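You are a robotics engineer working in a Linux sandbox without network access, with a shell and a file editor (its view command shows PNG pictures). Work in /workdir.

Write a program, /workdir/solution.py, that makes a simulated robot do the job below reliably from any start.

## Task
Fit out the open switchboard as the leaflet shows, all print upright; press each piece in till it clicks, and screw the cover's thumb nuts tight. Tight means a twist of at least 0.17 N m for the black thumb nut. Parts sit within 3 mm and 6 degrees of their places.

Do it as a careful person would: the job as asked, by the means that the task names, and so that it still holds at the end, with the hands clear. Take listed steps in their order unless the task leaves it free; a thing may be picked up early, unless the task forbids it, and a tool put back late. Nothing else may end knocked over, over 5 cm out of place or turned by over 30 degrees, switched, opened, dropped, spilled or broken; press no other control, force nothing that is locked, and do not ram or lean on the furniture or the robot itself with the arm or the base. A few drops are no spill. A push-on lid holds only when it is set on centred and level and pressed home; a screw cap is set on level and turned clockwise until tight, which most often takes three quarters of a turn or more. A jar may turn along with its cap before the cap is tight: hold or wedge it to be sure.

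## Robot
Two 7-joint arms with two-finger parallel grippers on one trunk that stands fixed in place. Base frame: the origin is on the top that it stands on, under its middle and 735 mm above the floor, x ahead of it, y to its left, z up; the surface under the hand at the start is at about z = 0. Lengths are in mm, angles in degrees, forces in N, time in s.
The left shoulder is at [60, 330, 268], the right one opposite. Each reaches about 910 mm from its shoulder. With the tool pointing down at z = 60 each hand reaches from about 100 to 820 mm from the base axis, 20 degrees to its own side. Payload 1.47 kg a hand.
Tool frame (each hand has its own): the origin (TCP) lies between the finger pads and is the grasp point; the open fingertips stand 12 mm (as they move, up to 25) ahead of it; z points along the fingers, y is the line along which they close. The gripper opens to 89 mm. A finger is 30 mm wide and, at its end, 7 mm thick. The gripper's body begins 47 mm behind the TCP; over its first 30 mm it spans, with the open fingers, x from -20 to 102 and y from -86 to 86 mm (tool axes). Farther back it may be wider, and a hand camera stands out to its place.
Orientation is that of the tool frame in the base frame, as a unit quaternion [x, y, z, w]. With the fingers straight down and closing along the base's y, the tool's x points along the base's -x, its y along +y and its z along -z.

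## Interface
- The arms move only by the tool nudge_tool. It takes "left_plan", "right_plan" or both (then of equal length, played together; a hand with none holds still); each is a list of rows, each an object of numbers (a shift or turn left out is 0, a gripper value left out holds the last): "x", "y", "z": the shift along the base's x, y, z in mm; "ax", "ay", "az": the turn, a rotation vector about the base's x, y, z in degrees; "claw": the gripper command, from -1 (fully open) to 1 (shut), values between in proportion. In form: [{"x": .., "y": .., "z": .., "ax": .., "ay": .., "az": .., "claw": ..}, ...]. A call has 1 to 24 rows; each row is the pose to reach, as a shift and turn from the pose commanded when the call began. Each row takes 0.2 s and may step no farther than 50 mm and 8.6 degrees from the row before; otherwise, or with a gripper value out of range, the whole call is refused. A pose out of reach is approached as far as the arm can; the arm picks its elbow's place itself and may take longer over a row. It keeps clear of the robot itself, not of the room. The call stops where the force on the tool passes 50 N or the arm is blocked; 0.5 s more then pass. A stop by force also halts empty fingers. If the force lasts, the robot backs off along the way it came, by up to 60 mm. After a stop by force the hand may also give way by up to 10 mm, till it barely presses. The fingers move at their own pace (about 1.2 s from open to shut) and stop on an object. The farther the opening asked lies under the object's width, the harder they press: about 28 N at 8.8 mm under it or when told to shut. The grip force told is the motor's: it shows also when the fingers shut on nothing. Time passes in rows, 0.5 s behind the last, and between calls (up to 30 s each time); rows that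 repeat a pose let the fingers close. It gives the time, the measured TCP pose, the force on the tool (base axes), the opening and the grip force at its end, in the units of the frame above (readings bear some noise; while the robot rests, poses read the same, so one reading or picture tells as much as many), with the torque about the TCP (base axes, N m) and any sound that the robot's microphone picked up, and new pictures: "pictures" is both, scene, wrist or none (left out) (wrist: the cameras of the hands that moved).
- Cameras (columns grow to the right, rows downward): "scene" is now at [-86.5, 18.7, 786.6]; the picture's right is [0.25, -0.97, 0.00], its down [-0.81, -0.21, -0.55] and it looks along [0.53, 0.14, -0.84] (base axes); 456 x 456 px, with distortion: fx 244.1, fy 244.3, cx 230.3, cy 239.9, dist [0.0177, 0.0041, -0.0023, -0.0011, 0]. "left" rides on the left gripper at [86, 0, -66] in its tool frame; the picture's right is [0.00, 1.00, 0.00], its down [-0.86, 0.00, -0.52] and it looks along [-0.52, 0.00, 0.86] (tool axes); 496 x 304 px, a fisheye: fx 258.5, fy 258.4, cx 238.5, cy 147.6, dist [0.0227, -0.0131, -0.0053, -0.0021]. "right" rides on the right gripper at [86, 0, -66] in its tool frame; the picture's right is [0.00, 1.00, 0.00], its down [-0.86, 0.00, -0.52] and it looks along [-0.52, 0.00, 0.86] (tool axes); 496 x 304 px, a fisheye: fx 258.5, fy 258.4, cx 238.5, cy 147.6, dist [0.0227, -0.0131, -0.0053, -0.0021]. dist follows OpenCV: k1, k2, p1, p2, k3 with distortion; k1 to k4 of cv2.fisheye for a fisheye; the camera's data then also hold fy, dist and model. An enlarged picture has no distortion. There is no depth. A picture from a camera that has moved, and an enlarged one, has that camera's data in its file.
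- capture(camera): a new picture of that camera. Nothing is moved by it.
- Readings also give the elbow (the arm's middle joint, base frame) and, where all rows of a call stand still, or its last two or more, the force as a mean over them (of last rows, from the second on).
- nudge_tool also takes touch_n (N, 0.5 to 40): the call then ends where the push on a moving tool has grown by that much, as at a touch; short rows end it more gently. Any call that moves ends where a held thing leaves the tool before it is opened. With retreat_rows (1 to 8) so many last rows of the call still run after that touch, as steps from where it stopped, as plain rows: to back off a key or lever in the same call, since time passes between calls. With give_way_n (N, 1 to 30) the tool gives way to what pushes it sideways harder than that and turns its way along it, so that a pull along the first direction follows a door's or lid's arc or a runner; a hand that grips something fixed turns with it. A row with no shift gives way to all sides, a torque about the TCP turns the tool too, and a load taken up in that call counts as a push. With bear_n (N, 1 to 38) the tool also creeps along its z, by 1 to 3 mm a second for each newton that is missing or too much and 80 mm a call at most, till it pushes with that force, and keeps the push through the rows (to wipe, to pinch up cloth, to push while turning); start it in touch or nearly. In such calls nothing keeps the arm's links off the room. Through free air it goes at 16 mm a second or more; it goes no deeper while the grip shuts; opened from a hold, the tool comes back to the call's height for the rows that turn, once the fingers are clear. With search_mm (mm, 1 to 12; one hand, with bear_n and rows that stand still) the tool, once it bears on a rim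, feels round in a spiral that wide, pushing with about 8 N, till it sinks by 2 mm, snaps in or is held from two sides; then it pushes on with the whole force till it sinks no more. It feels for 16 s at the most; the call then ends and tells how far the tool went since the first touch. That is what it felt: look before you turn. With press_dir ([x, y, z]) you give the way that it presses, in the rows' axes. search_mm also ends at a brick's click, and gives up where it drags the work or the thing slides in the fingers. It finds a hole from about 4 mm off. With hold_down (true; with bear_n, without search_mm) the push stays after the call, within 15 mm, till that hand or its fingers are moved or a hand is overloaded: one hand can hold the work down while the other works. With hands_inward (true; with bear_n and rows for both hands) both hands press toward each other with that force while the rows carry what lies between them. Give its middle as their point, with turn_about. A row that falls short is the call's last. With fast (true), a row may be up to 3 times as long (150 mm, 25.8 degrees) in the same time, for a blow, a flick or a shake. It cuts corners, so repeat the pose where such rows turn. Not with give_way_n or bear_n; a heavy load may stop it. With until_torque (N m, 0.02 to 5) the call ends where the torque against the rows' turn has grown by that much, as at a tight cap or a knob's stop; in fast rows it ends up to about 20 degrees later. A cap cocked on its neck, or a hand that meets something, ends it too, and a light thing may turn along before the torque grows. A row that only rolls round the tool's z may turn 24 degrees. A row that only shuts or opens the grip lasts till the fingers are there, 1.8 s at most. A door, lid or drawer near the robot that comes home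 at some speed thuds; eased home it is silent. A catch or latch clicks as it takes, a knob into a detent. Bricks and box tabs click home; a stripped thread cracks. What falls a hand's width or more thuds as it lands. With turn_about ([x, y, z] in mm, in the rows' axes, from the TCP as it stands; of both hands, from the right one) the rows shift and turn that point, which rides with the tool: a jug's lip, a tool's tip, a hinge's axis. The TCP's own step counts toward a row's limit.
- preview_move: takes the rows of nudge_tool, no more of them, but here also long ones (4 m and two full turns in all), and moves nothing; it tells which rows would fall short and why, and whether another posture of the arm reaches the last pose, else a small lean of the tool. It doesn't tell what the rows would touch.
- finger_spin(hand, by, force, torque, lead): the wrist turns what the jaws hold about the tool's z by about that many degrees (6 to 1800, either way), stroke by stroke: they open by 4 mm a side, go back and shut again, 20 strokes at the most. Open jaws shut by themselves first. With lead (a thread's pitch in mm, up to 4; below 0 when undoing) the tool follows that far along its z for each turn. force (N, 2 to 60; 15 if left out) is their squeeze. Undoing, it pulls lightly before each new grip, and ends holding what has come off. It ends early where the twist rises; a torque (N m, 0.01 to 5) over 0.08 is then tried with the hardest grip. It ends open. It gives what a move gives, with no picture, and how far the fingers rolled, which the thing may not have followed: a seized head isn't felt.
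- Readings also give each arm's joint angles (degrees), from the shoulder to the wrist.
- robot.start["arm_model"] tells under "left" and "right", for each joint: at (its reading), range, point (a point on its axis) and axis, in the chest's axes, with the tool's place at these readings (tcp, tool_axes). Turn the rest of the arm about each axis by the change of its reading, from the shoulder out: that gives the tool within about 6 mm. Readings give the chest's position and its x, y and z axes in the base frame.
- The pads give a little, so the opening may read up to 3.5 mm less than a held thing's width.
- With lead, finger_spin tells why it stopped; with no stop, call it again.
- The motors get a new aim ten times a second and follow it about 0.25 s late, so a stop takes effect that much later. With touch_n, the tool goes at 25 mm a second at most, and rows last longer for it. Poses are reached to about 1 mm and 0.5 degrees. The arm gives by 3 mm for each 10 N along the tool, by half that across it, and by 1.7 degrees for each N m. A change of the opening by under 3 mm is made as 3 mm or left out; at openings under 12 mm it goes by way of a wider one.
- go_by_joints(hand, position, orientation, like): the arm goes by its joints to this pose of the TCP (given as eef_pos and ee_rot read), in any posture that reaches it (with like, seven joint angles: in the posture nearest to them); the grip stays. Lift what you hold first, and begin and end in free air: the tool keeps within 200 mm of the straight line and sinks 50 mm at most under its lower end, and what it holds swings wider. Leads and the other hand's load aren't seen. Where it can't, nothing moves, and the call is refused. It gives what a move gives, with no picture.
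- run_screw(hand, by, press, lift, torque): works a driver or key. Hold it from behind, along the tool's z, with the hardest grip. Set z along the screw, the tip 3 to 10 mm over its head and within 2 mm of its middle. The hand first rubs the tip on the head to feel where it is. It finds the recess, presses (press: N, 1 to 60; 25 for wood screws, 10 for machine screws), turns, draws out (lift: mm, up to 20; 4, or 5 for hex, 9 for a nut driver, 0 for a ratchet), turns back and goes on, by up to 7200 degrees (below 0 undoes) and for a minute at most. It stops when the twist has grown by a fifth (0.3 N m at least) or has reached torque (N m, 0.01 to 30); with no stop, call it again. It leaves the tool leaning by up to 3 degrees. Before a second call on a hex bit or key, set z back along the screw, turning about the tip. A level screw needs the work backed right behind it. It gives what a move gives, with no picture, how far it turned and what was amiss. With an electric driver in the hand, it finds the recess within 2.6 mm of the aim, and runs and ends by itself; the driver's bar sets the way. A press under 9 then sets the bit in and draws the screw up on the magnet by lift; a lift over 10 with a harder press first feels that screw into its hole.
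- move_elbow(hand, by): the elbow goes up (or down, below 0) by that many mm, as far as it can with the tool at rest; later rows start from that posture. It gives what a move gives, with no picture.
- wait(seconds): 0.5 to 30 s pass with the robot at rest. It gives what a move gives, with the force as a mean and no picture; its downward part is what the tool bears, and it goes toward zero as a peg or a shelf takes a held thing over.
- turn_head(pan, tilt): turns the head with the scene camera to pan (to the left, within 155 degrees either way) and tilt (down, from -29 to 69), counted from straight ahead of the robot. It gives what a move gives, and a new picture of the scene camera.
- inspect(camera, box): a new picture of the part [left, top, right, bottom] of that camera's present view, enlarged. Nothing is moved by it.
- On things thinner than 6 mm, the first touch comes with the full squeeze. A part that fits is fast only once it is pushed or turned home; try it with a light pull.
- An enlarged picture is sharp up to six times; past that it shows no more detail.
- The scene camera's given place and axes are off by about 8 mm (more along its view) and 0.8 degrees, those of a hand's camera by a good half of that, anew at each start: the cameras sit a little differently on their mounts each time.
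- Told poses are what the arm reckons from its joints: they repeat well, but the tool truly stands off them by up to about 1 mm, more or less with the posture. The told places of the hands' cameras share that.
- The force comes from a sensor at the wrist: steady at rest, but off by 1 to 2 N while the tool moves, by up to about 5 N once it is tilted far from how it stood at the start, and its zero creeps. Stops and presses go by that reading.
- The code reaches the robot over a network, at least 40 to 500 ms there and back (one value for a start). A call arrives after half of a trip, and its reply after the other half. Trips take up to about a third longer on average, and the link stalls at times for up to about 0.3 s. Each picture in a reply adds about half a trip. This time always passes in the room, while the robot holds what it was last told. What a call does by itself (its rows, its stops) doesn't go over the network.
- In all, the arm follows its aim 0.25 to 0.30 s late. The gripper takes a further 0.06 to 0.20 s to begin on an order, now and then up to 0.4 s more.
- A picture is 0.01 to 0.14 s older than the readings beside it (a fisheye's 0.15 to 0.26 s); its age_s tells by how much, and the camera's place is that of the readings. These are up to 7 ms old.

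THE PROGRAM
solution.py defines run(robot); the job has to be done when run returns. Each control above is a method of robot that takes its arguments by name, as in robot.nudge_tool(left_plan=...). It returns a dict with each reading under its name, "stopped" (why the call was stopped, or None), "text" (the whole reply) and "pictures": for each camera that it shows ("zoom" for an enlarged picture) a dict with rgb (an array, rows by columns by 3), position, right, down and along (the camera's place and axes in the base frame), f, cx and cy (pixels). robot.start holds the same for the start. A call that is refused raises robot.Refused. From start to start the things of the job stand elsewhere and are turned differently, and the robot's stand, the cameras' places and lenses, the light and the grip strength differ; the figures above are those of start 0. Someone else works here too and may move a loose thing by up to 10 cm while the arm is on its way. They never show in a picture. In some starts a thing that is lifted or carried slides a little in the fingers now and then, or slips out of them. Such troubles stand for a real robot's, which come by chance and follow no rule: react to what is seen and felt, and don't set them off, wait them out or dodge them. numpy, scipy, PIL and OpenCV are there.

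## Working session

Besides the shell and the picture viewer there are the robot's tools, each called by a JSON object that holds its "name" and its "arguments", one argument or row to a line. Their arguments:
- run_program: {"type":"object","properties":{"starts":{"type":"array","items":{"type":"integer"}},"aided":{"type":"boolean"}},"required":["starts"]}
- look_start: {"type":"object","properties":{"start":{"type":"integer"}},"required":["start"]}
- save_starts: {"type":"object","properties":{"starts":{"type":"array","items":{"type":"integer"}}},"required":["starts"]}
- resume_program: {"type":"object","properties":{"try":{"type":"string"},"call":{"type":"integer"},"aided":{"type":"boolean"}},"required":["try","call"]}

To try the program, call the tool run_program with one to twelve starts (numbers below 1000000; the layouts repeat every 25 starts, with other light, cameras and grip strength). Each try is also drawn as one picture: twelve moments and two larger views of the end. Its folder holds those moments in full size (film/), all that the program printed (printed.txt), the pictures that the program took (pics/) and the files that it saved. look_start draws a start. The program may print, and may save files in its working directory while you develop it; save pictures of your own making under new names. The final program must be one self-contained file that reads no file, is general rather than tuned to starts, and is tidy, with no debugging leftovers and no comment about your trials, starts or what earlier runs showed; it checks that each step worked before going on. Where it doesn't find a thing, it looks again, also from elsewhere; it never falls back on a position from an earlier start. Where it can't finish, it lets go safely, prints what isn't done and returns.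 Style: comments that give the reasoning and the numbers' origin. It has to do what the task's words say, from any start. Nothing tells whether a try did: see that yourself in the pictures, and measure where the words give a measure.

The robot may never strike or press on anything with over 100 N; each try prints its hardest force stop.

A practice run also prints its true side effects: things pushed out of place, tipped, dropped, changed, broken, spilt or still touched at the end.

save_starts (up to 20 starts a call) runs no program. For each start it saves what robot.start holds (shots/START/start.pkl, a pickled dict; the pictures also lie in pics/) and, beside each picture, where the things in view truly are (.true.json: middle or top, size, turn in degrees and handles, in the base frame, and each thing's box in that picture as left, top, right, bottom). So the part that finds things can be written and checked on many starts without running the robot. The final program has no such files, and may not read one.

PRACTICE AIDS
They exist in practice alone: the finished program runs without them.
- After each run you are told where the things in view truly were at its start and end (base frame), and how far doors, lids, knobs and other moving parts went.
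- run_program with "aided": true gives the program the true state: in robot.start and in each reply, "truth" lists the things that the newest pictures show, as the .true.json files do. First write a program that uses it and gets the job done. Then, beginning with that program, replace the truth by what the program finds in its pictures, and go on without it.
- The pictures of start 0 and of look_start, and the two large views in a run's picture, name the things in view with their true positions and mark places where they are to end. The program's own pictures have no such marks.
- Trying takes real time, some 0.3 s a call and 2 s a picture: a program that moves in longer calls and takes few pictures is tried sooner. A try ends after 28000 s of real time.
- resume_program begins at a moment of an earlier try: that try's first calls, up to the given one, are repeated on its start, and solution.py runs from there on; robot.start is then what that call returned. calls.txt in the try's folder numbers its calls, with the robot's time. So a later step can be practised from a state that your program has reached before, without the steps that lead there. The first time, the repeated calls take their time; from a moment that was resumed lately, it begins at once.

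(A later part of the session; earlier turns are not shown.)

```bash
cd /workdir; cat src/5_arms.py src/6_holds.py
```

```text
# ---------------------------------------------------------------------------------------------
# The arms.
# ---------------------------------------------------------------------------------------------
WIDEST = 89  # the gripper's opening
CAMERA_AT, CAMERA_LEAN = np.array([86, 0, -66]), 31  # in the tool frame, looking back across it
# Postures to wait in (the first six joints).  The left arm's second one turns its shoulder's
# housing away from the pieces at its foot, with the hand held high.
PARKS = {"left": [(-20, -12, 0, 105, 0, 85), (30, -12, 0, 68, 0, 115)], "right": [(0, -38, 0, 130, 0, 85)]}
MIDDLE = 370, 20, 230  # open ground that both arms reach
CARRYING = 100  # the height of a load's underside: the tallest pieces stand 80 high
TOUCH = 8  # the force readings wander by 2 N while the tool moves
ROOM = 8  # between balls, which are a little larger than the parts


def chain_of_balls(radius, *corners):
    middles = np.vstack([np.linspace(a, b, int(norm(b - a) / 45) + 2) for a, b in zip(corners, corners[1:])])
    return np.c_[middles, np.full(len(middles), radius)]


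def apart(first, second):
    """The room between two sets of balls."""
    return (cdist(first[:, :3], second[:, :3]) - first[:, 3:] - second[:, 3]).min()


HAND_BALLS = np.array([(0, 0, -125, 45), (0, -35, -70, 45), (0, 35, -70, 45), (0, -25, -5, 35), (0, 25, -5, 35),
                       (-30, 0, -100, 30), (50, 0, -80, 25), (88, 0, -80, 28)], float)
HEAD_POLE = np.vstack([chain_of_balls(60, 30 * Z, 90 * Z), chain_of_balls(35, 100 * Z, 750 * Z - 150 * X)])


class Trouble(Exception):
    """A step didn't work.  The hands are cleared and it is tried afresh."""


class Refusal(Trouble):
    """A move can't be made, and has not been begun."""


def pointing_down(at, yaw):
    """The tool pose with the fingers down and the camera looking towards this yaw."""
    return frame(at, Z * yaw) @ frame(turn=Y * 180)


def backed(pose, by):
    return pose @ frame(-Z * by)


def viewpoint(eye, target, yaw):
    """The tool pose that puts its camera at eye, with target 8 degrees above the picture's
    middle, since the fingers hide the lower part."""
    sight = unit(np.subtract(target, eye))
    lean = unit(np.cross(-Z, sight)) * np.degrees(np.arccos(-sight[2]))
    return frame(eye, lean) @ pointing_down((0, 0, 0), yaw) @ frame(turn=Y * (CAMERA_LEAN - 8)) @ frame(-CAMERA_AT)


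class Arm:
    def __init__(self, rig, side):
        self.rig, self.side, self.camera = rig, side, Camera()
        self.piece = self.hold = self.taken = None  # what it carries, how, and the tool's pose on it at first
        self.reaching = False  # whether the hand is in among things, and must first back out
        start = rig.robot.start
        model, chest = start["arm_model"][side], from_axes(start["chest position"], *start["chest axes"])
        self.points, self.axes = put(chest, model["point"]), unit(model["axis"] @ chest[:3, :3].T)
        self.at, self.tool = np.array(model["at"]), chest @ from_axes(model["tcp"], *model["tool_axes"])
        self.column = chain_of_balls(60, self.points[0] * [1, 1, 0], self.points[0])
        self.lens = start["pictures"][side]

    def reading(self, name):
        return np.array(self.rig.last[f"{self.side}_{name}"], float)

    @property
    def pose(self):
        return frame(self.reading("eef_pos"), Rotation.from_quat(self.reading("ee_rot")).as_rotvec(degrees=True))

    @property
    def angles(self):
        return self.reading("joint angles")

    @property
    def other(self):
        return self.rig.right if self.side == "left" else self.rig.left

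    @property
    def body(self):
        return gripper(round(float(self.reading("opening")))), self.pose

    @property
    def load(self):
        return self.piece.solid, self.pose @ inv(self.hold.pose)

    def chain(self, angles):
        """The tool's pose at these joint angles, and a point on each joint's axis and that axis."""
        turns = Rotation.from_rotvec(self.axes * (angles - self.at)[:, None], degrees=True).as_matrix()
        pose, link, points, axes = np.eye(4), np.eye(4), [], []
        for point, axis, turn in zip(self.points, self.axes, turns):
            points.append(put(pose, point))
            axes.append(pose[:3, :3] @ axis)
            link[:3, :3], link[:3, 3] = turn, point - turn @ point
            pose = pose @ link
        return pose @ self.tool, np.array(points), np.array(axes)

    def posture(self, goal):
        """Joint angles for this pose with the elbow straight above the arm's line, or None.
        Left to itself the elbow wanders, till the shoulder's housing meets a leaflet."""
        x, y, _ = put(goal, -Z * 247) - self.points[0]  # 247 is from the wrist to the TCP
        angles = np.array([np.degrees(np.arctan2(y, x)) * self.axes[0, 2], 0, 0, 100, 0, 80, 0.])
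        weights = np.repeat([1 / 400, 1], 3)
        for _ in range(25):
            pose, points, axes = self.chain(angles)
            turn = turn_between(pose, goal)
            if abs(turn @ pose[:3, 2]) > 30:
                angles[6] += turn @ axes[6]
                continue
            miss = np.r_[goal[:3, 3] - pose[:3, 3], np.radians(turn)] * weights
            if norm(miss) < 1e-3:
                break
            moves = (np.c_[np.cross(axes, pose[:3, 3] - points), axes] * weights).T * [1, 1, 0, 1, 1, 1, 1]
            step = np.degrees(moves.T @ np.linalg.solve(moves @ moves.T + 1e-3 * np.eye(6), miss))
            angles += step * min(1, 30 / abs(step).max())
        else:
            return None
        angles = (angles + 180) % 360 - 180
        # The first two limits keep the shoulder off the leaflets behind the bench; the others
        # stay clear of the joints' ends and of a stretched elbow or wrist.
        low, high = np.array([[-70, -55, -1, 33, -120, 12, -170], [125, 110, 1, 168, 120, 165, 170]])
        return angles if ((angles > low) & (angles < high)).all() else None

    def balls(self, angles):
        """The arm as balls (x, y, z, radius), its hand last.  The joints' housings stand out
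        sideways, and the two arms are mirror images."""
        pose, (_, shoulder, upper, elbow, _, wrist, flange), axes = self.chain(angles)
        axes = -self.axes[0, 2] * axes
        forearm = wrist + 215 * axes[4]
        return np.vstack([
            self.column,
            chain_of_balls(53, shoulder, shoulder - 72 * axes[1], (shoulder + 3 * upper) / 4, elbow,
                           elbow + 100 * axes[3], forearm + 100 * axes[3], forearm, (forearm + wrist) / 2),
            chain_of_balls(45, (forearm + wrist) / 2, wrist + 70 * axes[5], wrist, put(pose, -Z * 265), flange),
            np.c_[put(pose, HAND_BALLS[:, :3]), HAND_BALLS[:, 3]]])

    def underside(self, angles):
        """The height of the lowest part of the hand and its load."""
        parts = [self.body, self.load] if self.piece else [self.body]
        moved = self.chain(angles)[0] @ inv(self.pose)
        return min(lowest(solid, moved @ pose) for solid, pose in parts)

    def arch(self, start, end):
        """The stops between two postures.  Where a turning wrist would dip the hand among the
        pieces, the shoulder lifts it."""
        way = np.linspace(start, end, 9)
        heights = [self.underside(angles) for angles in way]
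        dip = min(heights[0], heights[-1], CARRYING) - min(heights)
        if dip < 8:
            return []
        stop = way[np.argmin(heights)]
        pose, points, axes = self.chain(stop)
        stop[1] += np.degrees((dip + 15) / np.cross(axes[1], pose[:3, 3] - points[1])[2])
        return self.arch(start, stop) + [stop] + self.arch(stop, end)

    def way(self, start, end):
        """The balls of the arm on a way by the joints, without those of its start."""
        legs = itertools.pairwise([start, *self.arch(start, end), end])
        return np.vstack([self.balls(angles) for leg in legs for angles in np.linspace(*leg, 8)[1:]])

    def parked(self):
        return [np.vstack([HEAD_POLE, self.balls(np.r_[park, 0])]) for park in PARKS[self.side]]

    def reaches(self, *goals, room=ROOM):
        """Whether the arm has postures for these poses that are clear of the robot's fixed parts
        and of the other arm in one of its parks."""
        balls = []
        for goal in goals:
            angles = self.posture(goal)
            if angles is None:
                return False
            balls.append(self.balls(angles))
            if apart(balls[-1][-len(HAND_BALLS):], self.column) < room:
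                return False
        return any(apart(np.vstack(balls), parked) > room for parked in self.other.parked)

    def stops(self, wrist):
        """Postures to pass by or wait in.  A load stays low, over the open middle of the bench."""
        middle = self.posture(pointing_down(MIDDLE, 180))[:6]
        return [np.r_[stop, wrist] for stop in [middle] + PARKS[self.side] * (not self.piece)]

    def plan(self, angles, meeting):
        """The moves (arm, posture) that bring this arm to the angles.  The robot doesn't keep the
        hands apart by itself.  So plans grow best first, by the room that they leave: a move of
        the other arm has to gain 8 mm of it, and a detour of this one 25."""
        other = self.other
        stops = {self: [self.angles, *self.stops((self.angles[6] + angles[6]) / 2), angles],
                 other: [other.angles] + other.stops(other.angles[6]) * (not meeting)}
        least = min(-35 if meeting else 0, apart(self.balls(self.angles), other.balls(other.angles)) - 3)
        plans, seen = [(50, 0, {self: 0, other: 0}, [])], []
        while plans:
            plans.sort(key=lambda plan: plan[0] - plan[1])
            room, cost, at, moves = plans.pop()
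            if stops[self][at[self]] is angles:
                return moves
            if at in seen:
                continue
            seen.append(at)
            for arm in (self, other):
                still = np.vstack([HEAD_POLE, arm.other.balls(stops[arm.other][at[arm.other]])])
                for k, stop in enumerate(stops[arm][1:], 1):
                    if (there := {**at, arm: k}) not in seen and (
                            left := apart(arm.way(stops[arm][at[arm]], stop), still)) > least:
                        price = 0 if stop is angles else 25 if arm is self else 8
                        plans.append((min(room, left), cost + price, there, moves + [(arm, stop)]))
        raise Refusal(f"the {self.side} arm has no clear way")

    def travel(self, goal, meeting=False):
        """A long way, by the joints; to a meeting, the other arm stays and may be passed closely."""
        angles = self.posture(goal)
        if angles is None:
            raise Refusal(f"the {self.side} hand can't reach {goal[:3, 3].round()}")
        for arm, stop in self.plan(angles, meeting):
            for higher in arm.arch(arm.angles, stop):
                arm.swing(higher)
            arm.swing(stop, goal if stop is angles else None)

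    def swing(self, angles, goal=None):
        goal = self.chain(angles)[0] if goal is None else goal
        try:
            self.rig.call("go_by_joints", hand=self.side, position=goal[:3, 3].tolist(), like=angles.tolist(),
                          orientation=Rotation.from_matrix(goal[:3, :3]).as_quat().tolist())
        except Refusal:
            # A wide swing strays too far from the straight line; two halves don't.
            if abs(angles - self.angles).max() < 25:
                raise
            self.swing((angles + self.angles) / 2)
            self.swing(angles, goal)
        self.check_arrival(goal)

    def glide(self, *goals, pace=40, opening=None, **options):
        """Straight lines through the goals, with rows of at most pace mm; gives the reply."""
        here = start = self.pose
        rows = []
        for goal in goals:
            ends = [np.r_[pose[:3, 3] - start[:3, 3], turn_between(start, pose)] for pose in (here, goal)]
            step = ends[1] - ends[0]
            count = int(max(norm(step[:3]) / pace, norm(step[3:]) / 8)) + 1
            rows += [dict(zip(("x", "y", "z", "ax", "ay", "az"), row.tolist()))
                     for row in np.linspace(*ends, count + 1)[1:]]
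            here = goal
        if opening is not None:
            rows[0]["claw"] = claw(opening)
        return self.rig.call("nudge_tool", **{f"{self.side}_plan": rows}, **options)

    def move(self, *goals, within=5):
        """A slow glide in among things, none of which it should touch."""
        self.reaching = True
        self.glide(*goals, touch_n=TOUCH)
        self.check_arrival(goals[-1], within)

    def check_arrival(self, goal, within=5):
        if norm(self.pose[:3, 3] - goal[:3, 3]) > within:
            self.reaching = True
            self.rig.doubts.append(self.pose[:3, 3])
            raise Trouble(f"the {self.side} hand stopped short: {self.rig.last['stopped']}")

    def has_lost_piece(self):
        """The pads give, so a held thing reads up to 3.5 mm under its width."""
        return self.piece and (self.reading("opening") < max(self.hold.width - 4, 1) or self.reading("grasp_force") < 5)

    def stand(self, rows=1, opening=None, **options):
        """Rows that stay in place, to work the fingers or to press."""
        row = {"z": 0.} if opening is None else {"claw": claw(opening)}
        return self.rig.call("nudge_tool", **{f"{self.side}_plan": [row] * rows}, **options)

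    def look(self, target=None, half=110):
        """An enlarged view round the target.  The lens is near enough to an ideal fisheye
        (a pixel for each 1/f radian) to aim with."""
        middle = np.array([238, 110.])
        if target is not None:
            x, y, z = put(inv(self.pose @ frame(CAMERA_AT, -Y * CAMERA_LEAN)), target)
            middle = [self.lens["cx"], self.lens["cy"]] \
                + self.lens["f"] * np.arctan2(np.hypot(x, y), z) * unit(np.array([y, -x]))
        left, top = np.clip(middle - half, 0, np.array(self.lens["rgb"].shape[1::-1]) - 2 * half).astype(int).tolist()
        reply = self.rig.robot.inspect(camera=self.side, box=[left, top, left + 2 * half, top + 2 * half])
        return View(reply["pictures"]["zoom"], self.camera, [arm.body for arm in self.rig.arms])


def claw(opening):
    return float(np.clip(1 - 2 * opening / WIDEST, -1, 1))


class Rig:
    """The robot with its last readings."""

    def __init__(self, robot):
        self.robot, self.last = robot, robot.start
        self.arms = self.left, self.right = Arm(self, "left"), Arm(self, "right")
        self.clicks = 0
        self.doubts = []  # places where things may no longer be as they were seen

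    def call(self, name, **arguments):
        try:
            self.last = getattr(self.robot, name)(**arguments)
        except self.robot.Refused as refusal:
            raise Refusal(str(refusal)) from None
        self.clicks += "snap" in (self.last.get("heard") or "")
        for arm in self.arms:
            if arm.has_lost_piece():
                kind, (_, pose) = arm.piece.kind, arm.load
                self.doubts.append(put(pose, arm.piece.solid.centre))
                arm.piece, arm.reaching = None, True
                raise Trouble(f"the {kind} has left the fingers")
        return self.last
# ---------------------------------------------------------------------------------------------
# Ways to hold a piece.
# ---------------------------------------------------------------------------------------------
# pose is the tool's in the piece's frame; turn is the symmetry that makes it a fitting hold;
# roll is by how much the hand leans towards one finger as it comes in.
Hold = collections.namedtuple("Hold", "pose width merit turn roll", defaults=[None, 0])

# The holds to fit a piece with, all from above and closing along y, the best first: width,
# place of the pads' middle and height of the fingertips.  The tips stay just above whatever is
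# beside the piece in its seat.  The 30 mm pads are wider than a slot, so on narrow pieces they
# stand out on the side where the rail is still empty.
FITTING = {
    "bar": [(11, x, 0, 8) for x in (0, -10, 10)],
    "plate": [(10, 0, 0, 10)] + [(4, x, 0, 27.5) for x in (0, -10, 10)],
    "switch": [(44.8, 1, 0, 45.5)],
    "base": [(45, 1, 0, 45.5)],
    "cartridge": [(38.8, 8, 0, 36)],
    "breaker": [(44.8, 8.5, 0, 45.5)],
    "cover": [(8, -62, -60, 4), (8, 62, 60, 4)],
    "nut": [(25, 0, 0, 8), (25, 0, 0, 10.5)],
    "blank": [(44.8, 8.5, 0, 11.5)],
}


def symmetries(kind):
    """The turns that leave a piece as it was."""
    if kind == "nut":
        return [frame(turn=Z * yaw) for yaw in range(0, 180, 15)]
    if has_lever(kind) or kind == "cover":
        return [np.eye(4)]
    axes = [0 * Z, Z] + [X, Y] * (kind == "entry plate")
    return [turned(np.eye(4), SHAPES[kind].centre, axis * 180) for axis in axes]


@functools.cache
def fitting_holds(kind):
    """The fitting holds for each way round that the piece is as good."""
    return [Hold(turn @ pointing_down((x, y, tip + fingertip(width)), yaw), width, .8 if rank else 1, turn)
            for rank, (width, x, y, tip) in enumerate(FITTING[kind.split()[-1]])
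            for turn in symmetries(kind) for yaw in (0, 180)]


def approach(piece, hold):
    """The tool's pose for taking this hold.  After a roll the pads turn the piece as they close."""
    return piece.pose @ turned(hold.pose, put(hold.pose, Z * (fingertip(hold.width) - 4)), hold.pose[:3, 0] * hold.roll)


def upmost(pose):
    """The piece's own axis that points most nearly up."""
    axis = abs(pose[2, :3]).argmax()
    return tuple(AXES[axis] * np.sign(pose[2, axis]))


@functools.cache
def carrying_holds(kind, up):
    """Holds on a piece that rests with this axis up, the best first: the pads on two opposite
    faces, near the middle, and never on a lever.  Leaning ones add reach, and rolled ones get
    at a piece beside a wall."""
    solid, up = SHAPES[kind], np.array(up)
    local, normals, paint, area = solid.faces
    floor, height = (solid.skin @ up).min(), np.ptp(solid.skin @ up)
    tips = sorted({max(2., round(height - depth)) for depth in (7, 14, 28, 50)})
    yaws = range(0, 360, 45 if kind == "nut" else 90)
    holds = []
    for yaw, lean, offset, tip in itertools.product(yaws, (0, -22, 22, -42, 42), range(-24, 25, 8), tips):
        closing = put(frame(turn=up * yaw), np.roll(up, 1))
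        side = np.cross(closing, -up)
        corner = 15 * abs(np.sin(np.radians(lean)))  # a leaning pad's corner is lower than its middle
        at = solid.centre + offset * side + (floor + tip + corner - solid.centre @ up) * up
        pose = from_axes(at, side, closing, -up) @ frame(turn=Y * lean)
        x, y, z = put(inv(pose), local).T
        between = (abs(x) < 15) & (z < 0) & (z > -39)
        if not between.any():
            continue
        low, high = y[between].min(), y[between].max()
        pads = [between & (abs(y - end) < .6) & (abs(normals @ closing) > .9) for end in (low, high)]
        grip = min(area[pad].sum() for pad in pads)
        on_lever = ~np.isin(paint[pads[0] | pads[1]], (WHITE, METAL)) & has_lever(kind)
        if grip < 45 or high - low > WIDEST - 8 or on_lever.mean() > .3:
            continue
        first, second = (np.average(local[pad], 0, area[pad]) for pad in pads)
        width = round(high - low, 1)
        pose = backed(pose @ frame(Y * (low + high) / 2), fingertip(width))
        if norm(np.cross(second - first, closing)) < 4 and clearance(pose, width + 3, solid.skin) > 1:
            askew = abs(((first + second) / 2 - solid.centre) @ side)
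            merit = min(grip / 300, 1) - askew / 25 - abs(offset) / 100 - abs(lean) / 60
            rolls = (0, -12, 12, -24, 24) if width < 50 and tip == tips[-1] and not lean else (0,)
            holds += [Hold(pose, width, merit - abs(roll) / 40, roll=roll) for roll in rolls]
    if kind == "nut" and up[2] < 1:  # it leaves room for a second hand only if held by 4 mm of its collar
        tip, sides = (4 * Z, (X, Y, -X, -Y)) if up[2] else (-11 * Z - 6 * up, (Z, -Z))
        holds += [Hold(backed(from_axes(tip, side, np.cross(side, up), -up), fingertip(15)), 15, 0) for side in sides]
    return sorted(holds, key=lambda hold: -hold.merit)


def clearance(tool, opening, points):
    """How near the hand comes to the points on its way in along z; 20 at the most."""
    hand, points = gripper(round(min(opening, WIDEST)), 100), put(inv(tool), points)
    points = points[((points > hand.low - 20) & (points < hand.high + 20)).all(1)]
    return hand.distance(points).min(initial=20)


def hands_apart(give, take):
    """The room between two hands on one piece, as the one comes and the other goes."""
    return min(clearance(moving.pose, moving.width + 12, put(still.pose, gripper(round(still.width)).skin))
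               for moving, still in ((give, take), (take, give)))


def meetings(solid, give, take):
    """Poses of the piece for a handover between the arms: the hands lean alike from either
    side, well in from the bench's edge and just above anything on it."""
    across, down = unit(take.pose[:3, 2] - give.pose[:3, 2]), take.pose[:3, 2] + give.pose[:3, 2]
    parts = [(solid, np.eye(4))] + [(gripper(round(hold.width)), hold.pose) for hold in (give, take)]
    for down in [unit(down)] if norm(down) > .1 else [take.pose[:3, 0], -take.pose[:3, 0]]:
        level = inv(from_axes(take.pose[:3, 3], np.cross(across, down), -across, -down))
        height = CARRYING - min(lowest(part, level @ pose) for part, pose in parts)
        for (x, y), yaw in itertools.product(((360, 110), (400, 70), (450, 100)), (0, -20, 20)):
            yield frame((x, y, height), Z * yaw) @ level
```

```bash
cd /workdir; cat src/7_bench.py src/8_planner.py
```

```text
# ---------------------------------------------------------------------------------------------
# What is where on the bench.
# ---------------------------------------------------------------------------------------------
def on_rail(slot, z=5.5):
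    """The rail has 14 slots of 18 mm, numbered from the left as in the leaflet."""
    return 18 * (slot - 7.5), 0, z


# The leaflet's steps 2 to 9: each piece and its seat in the box's frame.
STEPS = [("blue bar", (-85, 64.4, 25.3)), ("green bar", (85, 64.4, 25.3)),
         ("entry plate", (0, 91, 17.5)),
         ("main switch", on_rail(1.5)), ("leakage switch", on_rail(3.5)), ("surge base", on_rail(5.5)),
         ("cartridge", (-44.75, 0, 27.5)), ("cartridge", (-27.25, 0, 27.5)),
         *((f"{colour} breaker", on_rail(slot))
           for slot, colour in enumerate(("green", "green", "blue", "yellow", "blue", "yellow"), 7)),
         ("cover", (0, 0, BOX_TOP)),
         *(("nut", (*stud, BOX_TOP + 3)) for stud in STUDS),
         ("blank", on_rail(13, BOX_TOP - 5)), ("blank", on_rail(14, BOX_TOP - 5))]

# Views that cover the bench at least twice over, from differing sides: eye, target and yaw, in
# a frame along the bench, which runs at 45 degrees past the left shoulder.
ALONG_BENCH = frame(turn=Z * 45)
SURVEY = {
    "left": [((830, -50, 420), (930, -110), -45), ((800, -250, 420), (920, -260), -90),
             ((830, -80, 440), (640, -100), -110), ((760, -230, 450), (760, -230), -190),
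             ((640, 30, 440), (620, -120), -200), ((620, -100, 450), (620, -100), 135),
             ((560, -260, 450), (560, -230), 135), ((370, -270, 450), (350, -220), 135),
             ((400, -110, 450), (380, -30), 135)],
    "right": [((180, -290, 440), (200, -220), 0), ((190, -130, 440), (230, -10), 0),
              ((370, -160, 400), (620, -100), 30), ((450, -250, 430), (620, -100), -30)],
}
SURE = .2  # the lead that settles a piece's kind and way round; half as much does from near


@functools.cache
def board(*steps):
    """The box with these pieces in their seats."""
    return Solid(BOX.blocks + [(block[0], *(block[1:7] + np.repeat(at, 2)), *block[7:])
                               for kind, at in steps for block in SHAPES[kind].blocks], step=4)


class Bench:
    def __init__(self, rig):
        self.rig, self.box, self.fitted, self.loose = rig, None, [], []
        self.slices = self.top = self.rough = self.strange = None
        self.searched = []  # the places looked round since the last survey or pick

    @property
    def known(self):
        return [(board(*self.fitted), self.box)] + [piece.body for piece in self.loose]

    def things(self, near, *but):
        """The known (solid, pose) things that may be in the way of a hand at this point."""
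        things = self.known[:1] + [piece.body for piece in self.loose if piece not in but]
        return [(solid, pose) for solid, pose in things
                if norm((put(pose, solid.centre) - near)[:2]) < solid.radius + 170]

    def points(self, near, *but):
        return np.vstack([np.zeros((0, 3))] + [put(pose, solid.skin) for solid, pose in self.things(near, *but)])

    def seat(self, kind):
        """The pose of the next empty seat for this kind."""
        return self.box @ frame(next(step[1] for step in STEPS if step[0] == kind and step not in self.fitted))

    def in_the_way(self, kind):
        """The loose pieces that lie where the next piece of this kind, or the hand on it, comes down."""
        seat, solid = self.seat(kind), SHAPES[kind]
        for piece in self.loose:
            points = put(inv(seat) @ piece.pose, piece.solid.skin)
            if ((points > solid.low) & (points < solid.high))[:, :2].all(1).any() or any(
                    clearance(inv(hold.turn) @ hold.pose, hold.width + 9, points) < 2 for hold in fitting_holds(kind)):
                yield piece

    def shortfall(self):
        """For each kind, how many more are needed than are known."""
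        counts = collections.Counter(step[0] for step in STEPS if step not in self.fitted)
        counts.subtract(piece.kind for piece in self.loose + [arm.piece for arm in self.rig.arms if arm.piece])
        return counts

    def missing(self):
        return list(self.shortfall().elements())

    def sort_out(self):
        """Hidden levers can leave one too many of a kind: the least sure is the missing lookalike."""
        for kind in self.missing():
            spare = [piece for piece in self.loose if self.shortfall()[piece.kind] < 0 and piece.kind in lookalikes(kind)]
            if spare:
                piece = min(spare, key=lambda piece: piece.lead)
                piece.become(Piece(kind, piece.pose))

    def survey(self, count):
        """Looks over the whole bench; each time after the first from places 30 mm to one side."""
        views, aside = [], put(frame(turn=Z * 120 * count), X * 30 * (count > 0))
        for arm in self.rig.arms:
            own = []
            for eye, target, yaw in SURVEY[arm.side]:
                poses = [viewpoint(put(ALONG_BENCH, eye) + shift, put(ALONG_BENCH, (*target, 0)), yaw)
                         for shift in (aside, 0)]
                arm.travel(poses[not arm.reaches(poses[0])])
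                own.append(arm.look())
            if arm.camera.white is None:
                arm.camera.balance(own)
            views += own
        if self.box is None:
            self.find_box(views)
        self.check(views)
        self.rig.doubts, self.searched = [], []
        self.search(Slices(views, BENCH_MIDDLE, BENCH_RADIUS))
        self.map_out(views)

    def find_box(self, views):
        """Nearer views of the box are added till both cameras are calibrated on it."""
        box = calibrate(views)
        if box is None:
            raise Trouble("the switchboard isn't in sight")
        views = list(views)
        for arm in reversed(self.rig.arms):
            poses = itertools.islice(self.viewpoints(arm, box[:3, 3], 330, 20), 3)
            views += self.look_from([(arm, pose) for pose in poses], box[:3, 3], 130)
        self.box = calibrate(views)
        if self.box is None or not all(arm.camera.calibrated for arm in self.rig.arms):
            self.box = None
            raise Trouble("the views of the switchboard don't agree")

    def viewpoints(self, arm, target, distance, lean, bearings=(180, 300, 60, 240, 0, 120)):
        """Poses in reach that look down at the target from these sides, leaning more if need be."""
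        for lean, bearing in itertools.product((lean, lean + 20), bearings):
            eye = put(frame(target, Z * bearing) @ frame(turn=Y * lean), Z * distance)
            for yaw in (180, 120, 240):
                pose = viewpoint(eye, target, bearing + yaw)
                if arm.reaches(pose, room=40) and (self.strange is None or clearance(pose, WIDEST, self.strange) > 5):
                    yield pose
                    break

    def look_from(self, poses, target, half):
        views = []
        for arm, pose in poses:
            with contextlib.suppress(Refusal):  # the other views will do
                arm.travel(pose)
                views.append(arm.look(target, half))
        return views

    def look_around(self, place):
        """Brings the map up to date round a place where something fell or was moved."""
        target, poses = np.r_[place[:2], 20], []
        for bearing in range(np.random.default_rng(int(self.rig.last["time_s"])).integers(72), 360, 72):
            sides = bearing, bearing + 24, bearing - 24
            poses += itertools.islice(((arm, pose) for arm in self.rig.arms
                                       for pose in self.viewpoints(arm, target, 380, 20, sides)), 1)
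        views = self.look_from(sorted(poses, key=lambda pair: pair[0].side), target, 115)
        self.searched.append(place)
        self.rig.doubts = [doubt for doubt in self.rig.doubts if norm((doubt - place)[:2]) > 60]
        count = len(self.rig.doubts)
        if views:
            self.check(views)
            self.search(Slices(views, target, 260), place)
        self.rig.doubts = [doubt for k, doubt in enumerate(self.rig.doubts)
                           if self.missing() and (k < count or norm((doubt - place)[:2]) > 60)]

    def check(self, views, target=None):
        """Fits the loose pieces to new views.  One that isn't there any more has to be sought."""
        for piece in list(self.loose):
            others, spots = self.things(piece.centre, piece), put(piece.pose, piece.solid.skin[::11])
            if piece is not target and max((view.sees(spots, others).mean() for view in views), default=0) < .75:
                continue  # too little of it is in sight
            pose, edges = settle(views, *piece.body, others)
            colours = colour_share(views, piece.solid, pose, others)
            if edges > .5 and colours > .65:
                piece.pose = pose
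            elif piece is target or edges < .35 or colours < .5:
                self.loose.remove(piece)
                self.rig.doubts.append(piece.centre)

    def search(self, slices, place=None):
        """Adds the missing pieces that the views of this place, or of the whole bench, show.  The
        cover comes first: it is large, and its parts look like other white pieces.  Among the
        many poses of a fallen piece one will fit by chance, so such a match counts only where
        all the views are aimed; elsewhere it is a place to look at next."""
        grades, hunches = (.65, .55, .45) if place is None else (.65, .55), []
        for first in (True, False):
            self.loose += find(slices, [kind for kind in self.missing() if (kind == "cover") == first], self.known, grades)
            for kind in [kind for kind in self.missing() if (kind == "cover") == first]:
                matches = find_fallen(slices, kind, self.known)[:3]
                for edges, piece in matches:
                    if place is not None and edges > max(.55, matches[0][0] - .1) \
                            and norm((piece.centre - place)[:2]) < piece.solid.radius + 70:
                        self.loose.append(piece)
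                        break
                    if edges > grades[-1] and all(norm((piece.centre - other)[:2]) > 50 for other in self.searched):
                        hunches.append((edges, tuple(piece.centre)))
        self.rig.doubts += [np.array(hunch) for _, hunch in sorted(hunches)]

    def map_out(self, views):
        """Whatever is large and neither bare top nor known may be a leaflet, which leans back by
        half its height.  So such parts get points that rise at that slope from their border."""
        self.slices = slices = Slices(views, BENCH_MIDDLE, BENCH_RADIUS)
        taken = slices.grown(slices.tops(self.known) > 0, 20)
        self.top = slices.bare | taken
        # A low wooden rack has the top's own colour, and shows only by its edges.
        edges = np.max([slices.line_cuts(height).max(0) for height in (6, 12, 18)], 0) > .75
        self.rough = cv2.blur(np.float32(edges & ~taken), (45, 45))
        large = slices.grown(~slices.grown(self.top, 40), 40)
        depth = cv2.distanceTransform(np.uint8(large), cv2.DIST_L2, 5)[::3, ::3] * slices.CELL
        rows, columns = np.nonzero((depth > 0) & (depth < 130))
        self.strange = np.c_[slices.corner + 3 * slices.CELL * np.c_[columns, rows], 20 + 2 * depth[rows, columns]]

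    def make_sure(self, piece):
        """Windows and screws show only from the piece's own ends, so it is looked at from there."""
        ends = [piece.pose[:2, axis] * side for axis in (2, 1) for side in (1, -1) if abs(piece.pose[2, axis]) < .7]
        views, piece.examined = [], True
        for x, y in ends:
            if views and piece.lead > SURE / 2:
                break
            bearing = np.degrees(np.arctan2(y, x))
            poses = ((arm, pose) for arm in reversed(self.rig.arms)
                     for pose in self.viewpoints(arm, piece.centre, 380, 35, (bearing, bearing - 35, bearing + 35)))
            views += self.look_from(itertools.islice(poses, 1), piece.centre, 50)
            seen, edges = identify(views, piece.kind, piece.pose, self.things(piece.centre, piece))
            if edges > .45:
                piece.become(seen, examined=True)
# ---------------------------------------------------------------------------------------------
# Choosing how to get a piece into the left hand.
# ---------------------------------------------------------------------------------------------
Grasp = collections.namedtuple("Grasp", "score arm piece hold opening")
Drag = collections.namedtuple("Drag", "arm piece tool shift")


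def hover(tool):
    """The pose, back along the tool's z, where the fingertips are above everything."""
    return backed(tool, max((CARRYING + 10 - put(tool, Z * 24)[2]) / max(-tool[2, 2], .5), 70))


def raised(solid, pose):
    """The shift that lifts a thing to where it is carried."""
    return frame(Z * max(CARRYING - lowest(solid, pose), 25 * (lowest(solid, pose) < CARRYING - 10)))


def best_of(grasps):
    return max(filter(None, grasps), key=lambda grasp: grasp.score, default=None)


class Planner:
    def __init__(self, bench):
        self.bench, self.rig = bench, bench.rig
        self.failed = []  # tool poses that didn't work out

    def failures(self, tool):
        return sum(norm((tool - other)[:3, 3]) < 12 and norm(turn_between(tool, other)) < 15 for other in self.failed)

    def rate(self, arm, piece, hold, points):
        """The grasp with this hold, or None if the arm can't reach it or the hand has no room."""
        tool = approach(piece, hold)
        if lowest(gripper(round(hold.width)), tool) < .5 or clearance(tool, hold.width, points) < 1 \
                or not arm.reaches(tool, hover(tool), raised(*piece.body) @ tool):
            return None
        # A wide opening forgives more; a narrow one fits between neighbours.
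        play = [(gap / 2 - abs(hold.roll) / 15, hold.width + gap) for gap in (7, min(14, WIDEST - hold.width))]
        room, opening = max((min(clearance(tool, opening, points), side), opening) for side, opening in play)
        if room < 1 or self.failures(tool) > 2:
            return None
        score = hold.merit + min(room, 5) / 5 - (clearance(tool, opening, self.bench.strange) < 3) - self.failures(tool)
        return Grasp(score, arm, piece, hold, opening)

    def best(self, arm, piece, holds, but, suits=lambda hold: True):
        """The best grasp among the holds that suit what is to follow, or None."""
        best, points = None, self.bench.points(piece.centre, piece, *but)
        for hold in holds:
            if best and best.score > hold.merit + .8:
                break  # the holds come best first, and room adds 1 at the most
            grasp = self.rate(arm, piece, hold, points)
            if grasp and (not best or grasp.score > best.score) and suits(hold):
                best = grasp
        return best

    def seats(self, kind, hold):
        """Whether the left arm can bring this hold to the next seat for that kind."""
        seat = self.bench.seat(kind)
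        tool = seat @ inv(hold.turn) @ hold.pose
        return self.rig.left.reaches(tool, raised(SHAPES[kind], seat) @ tool)

    def route(self, kind, pose):
        """The piece's poses on its way from this one to above its seat.  A cover that has to turn
        stops half way, and to the front, so that its corners swing clear of the leaflet."""
        first, last = (raised(SHAPES[kind], end) @ end for end in (pose, self.bench.seat(kind)))
        turn = turn_between(first, last)
        if kind != "cover" or norm(turn) < 30:
            return [last]
        return [frame((last - first)[:3, 3] / 2 - 50 * last[:3, 1]) @ turned(first, first[:3, 3], turn / 2), last]

    def brings(self, piece, hold):
        """Whether the left arm can seat the piece without turning a cover the long way round."""
        if piece.kind == "cover":
            postures = [self.rig.left.posture(pose @ hold.pose) for pose in [piece.pose] + self.route("cover", piece.pose)]
            if any(angles is None for angles in postures) or abs(np.diff(postures, axis=0)).max() > 150:
                return False
        return self.seats(piece.kind, hold)

    def handover(self, piece, give, least_room):
        """The left hand's hold and the piece's pose for taking it from the right one, or None."""
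        left, right = self.rig.arms
        takes = [(hands_apart(give, take), take) for take in fitting_holds(piece.kind)
                 if take.pose[:3, 2] @ give.pose[:3, 2] < .5 and self.seats(piece.kind, take)]
        for room, take in sorted(takes, key=lambda option: -min(option[0], 6) / 6 - option[1].merit):
            for pose in meetings(piece.solid, give, take) if room > least_room else ():
                if not self.failures(pose @ take.pose) and all(
                        arm.reaches(pose @ hold.pose, backed(pose @ hold.pose, 90))
                        for arm, hold in ((left, take), (right, give))):
                    return take, pose
        return None

    def to_fit(self, piece, *but):
        """A grasp by the left hand to fit the piece with, else one by the right to hand it over."""
        left, right = self.rig.arms
        upright = [hold for hold in fitting_holds(piece.kind) if (piece.pose @ hold.pose)[2, 2] < -.7]
        if upright:
            return self.best(left, piece, upright, but, lambda hold: self.brings(piece, hold))
        return self.best(right, piece, carrying_holds(piece.kind, upmost(piece.pose)), but,
                         lambda hold: self.handover(piece, hold, 4))

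    def to_carry(self, piece, *but):
        holds = carrying_holds(piece.kind, upmost(piece.pose)) if piece.kind != "cover" else []
        return best_of(self.best(arm, piece, holds, but) for arm in self.rig.arms)

    def to_drag(self, piece):
        """Shut fingertips on a piece's top can drag it to where it can be taken.  Its long way
        comes first, as it may tip over the other way."""
        bench, solid = self.bench, piece.solid
        things, points = bench.things(piece.centre, piece), bench.points(piece.centre, piece)
        skin = put(piece.pose, solid.faces[0])
        top = skin[skin[:, 2] > skin[:, 2].max() - 1].mean(0) + Z * fingertip(2)
        ways = [unit(piece.pose[:3, axis] * [side, side, 0]) for axis in np.argsort(solid.low - solid.high)
                for side in (1, -1) if abs(piece.pose[2, axis]) < .7]
        for way in ways:
            ends = []
            for length in range(8, 60, 4):
                there = Piece(piece.kind, frame(way * length) @ piece.pose)
                if any(other.distance(put(inv(pose), skin + way * length + 2 * Z)).min() < 0 for other, pose in things) \
                        or not bench.top[bench.slices.cells(there.centre)]:
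                    break
                if grasp := self.to_fit(there, piece) or self.to_carry(there, piece):
                    ends.append((grasp.score, length))
            if not ends:
                continue
            shift, bearing = way * max(ends)[1], np.degrees(np.arctan2(way[1], way[0]))
            for aside, yaw, arm in itertools.product((0, -5, 5), range(0, 360, 90), self.rig.arms):
                tool = pointing_down(top + aside * np.cross(way, Z), bearing + yaw)
                if min(clearance(pose, 2, points) for pose in (tool, frame(shift) @ tool)) > 1.5 \
                        and arm.reaches(hover(tool), tool, frame(shift) @ tool):
                    return Drag(arm, piece, tool, shift)
        return None

    def next_move(self, pieces):
        """The way to one of these pieces: a grasp to fit it with, else one to move it to a better
        place, else one to clear a neighbour away, else a drag."""
        grasp = best_of(map(self.to_fit, pieces))
        if not grasp or grasp.score < .3 or grasp.hold.roll:  # rolled pads may squirt the piece out
            grasp = best_of([grasp, *map(self.to_carry, pieces)])
        if grasp:
            return grasp
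        near = sorted(((gap(*piece.body, *other.body), piece, other) for piece in pieces for other in self.bench.loose
                       if other is not piece and gap(*piece.body, *other.body) < 50), key=lambda pair: pair[0])
        movable = [(piece, grasp) for _, piece, other in near if (grasp := self.to_carry(other))]
        for piece, grasp in movable:
            if self.to_fit(piece, grasp.piece) or self.to_carry(piece, grasp.piece):
                return grasp
        for move in itertools.chain(map(self.to_drag, pieces), (grasp for _, grasp in movable)):
            if move:
                return move
        self.rig.doubts.append(pieces[0].centre)
        raise Trouble(f"there is no room to take the {pieces[0].kind}")

    def free_place(self, arm):
        """A pose on the open top where the arm can set its piece down, if possible one from
        where the piece can go on to its seat."""
        bench, slices, piece, hold = self.bench, self.bench.slices, arm.piece, arm.hold
        if piece.kind == "cover":
            return piece.pose  # no other place is as sure to be large enough
        room = cv2.distanceTransform(np.uint8(bench.top & (slices.tops(bench.known) == 0)), cv2.DIST_L2, 5) * slices.CELL
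        rows, columns = 6 * np.array(np.nonzero(room[::6, ::6] > 28))
        spots = np.c_[slices.corner + slices.CELL * np.c_[columns, rows], np.zeros(len(rows))]
        # Both arms reach the ground straight ahead of the robot best.  Where the piece came
        # from it was in the way, or in a bad place.
        merit = np.minimum(room[rows, columns], 70) - 300 * bench.rough[rows, columns] \
            - norm(spots - (370, 80, 0), axis=1) / 5
        for place in [piece.centre] + [tool[:3, 3] for tool in self.failed]:
            merit -= np.maximum(100 - norm((spots - place)[:, :2], axis=1), 0)
        rest, fallbacks = steadiest(piece, hold), []
        for rank in range(min(len(spots), 60)):
            if rank > 20 and fallbacks:
                break
            spot = spots[merit.argmax()]
            merit -= np.maximum(150 - 4 * norm(spots - spot, axis=1), 0)  # the next try is elsewhere
            points = bench.points(spot)
            for yaw in range(0, 360, 45):
                there = Piece(piece.kind, frame(spot, Z * yaw) @ rest)
                if room[slices.cells(put(there.pose, piece.solid.skin))].min() > 15 \
                        and (down := self.rate(arm, there, hold, points)):
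                    again = down.score > hold.merit + .5 and self.to_fit(there)
                    if again and again.score > .6:
                        return there.pose
                    fallbacks.append(down._replace(score=down.score - rank / 50))
        if not fallbacks:
            raise Trouble(f"there is no place to set the {piece.kind} down")
        return best_of(fallbacks).piece.pose


def steadiest(piece, hold):
    """The resting pose that is low and leaves the hand upright; never one on a lever.  Where the
    fingertips would touch first, it is raised by that much."""
    ups = [*AXES, -X, -Y] + [-Z] * (not has_lever(piece.kind))
    rest = min((standing(piece.solid, up) for up in ups),
               key=lambda rest: (rest @ hold.pose)[2, 2] + put(rest, piece.solid.centre)[2] / 100)
    return frame(Z * max(1 - lowest(gripper(round(hold.width)), rest @ hold.pose), 0)) @ rest
```

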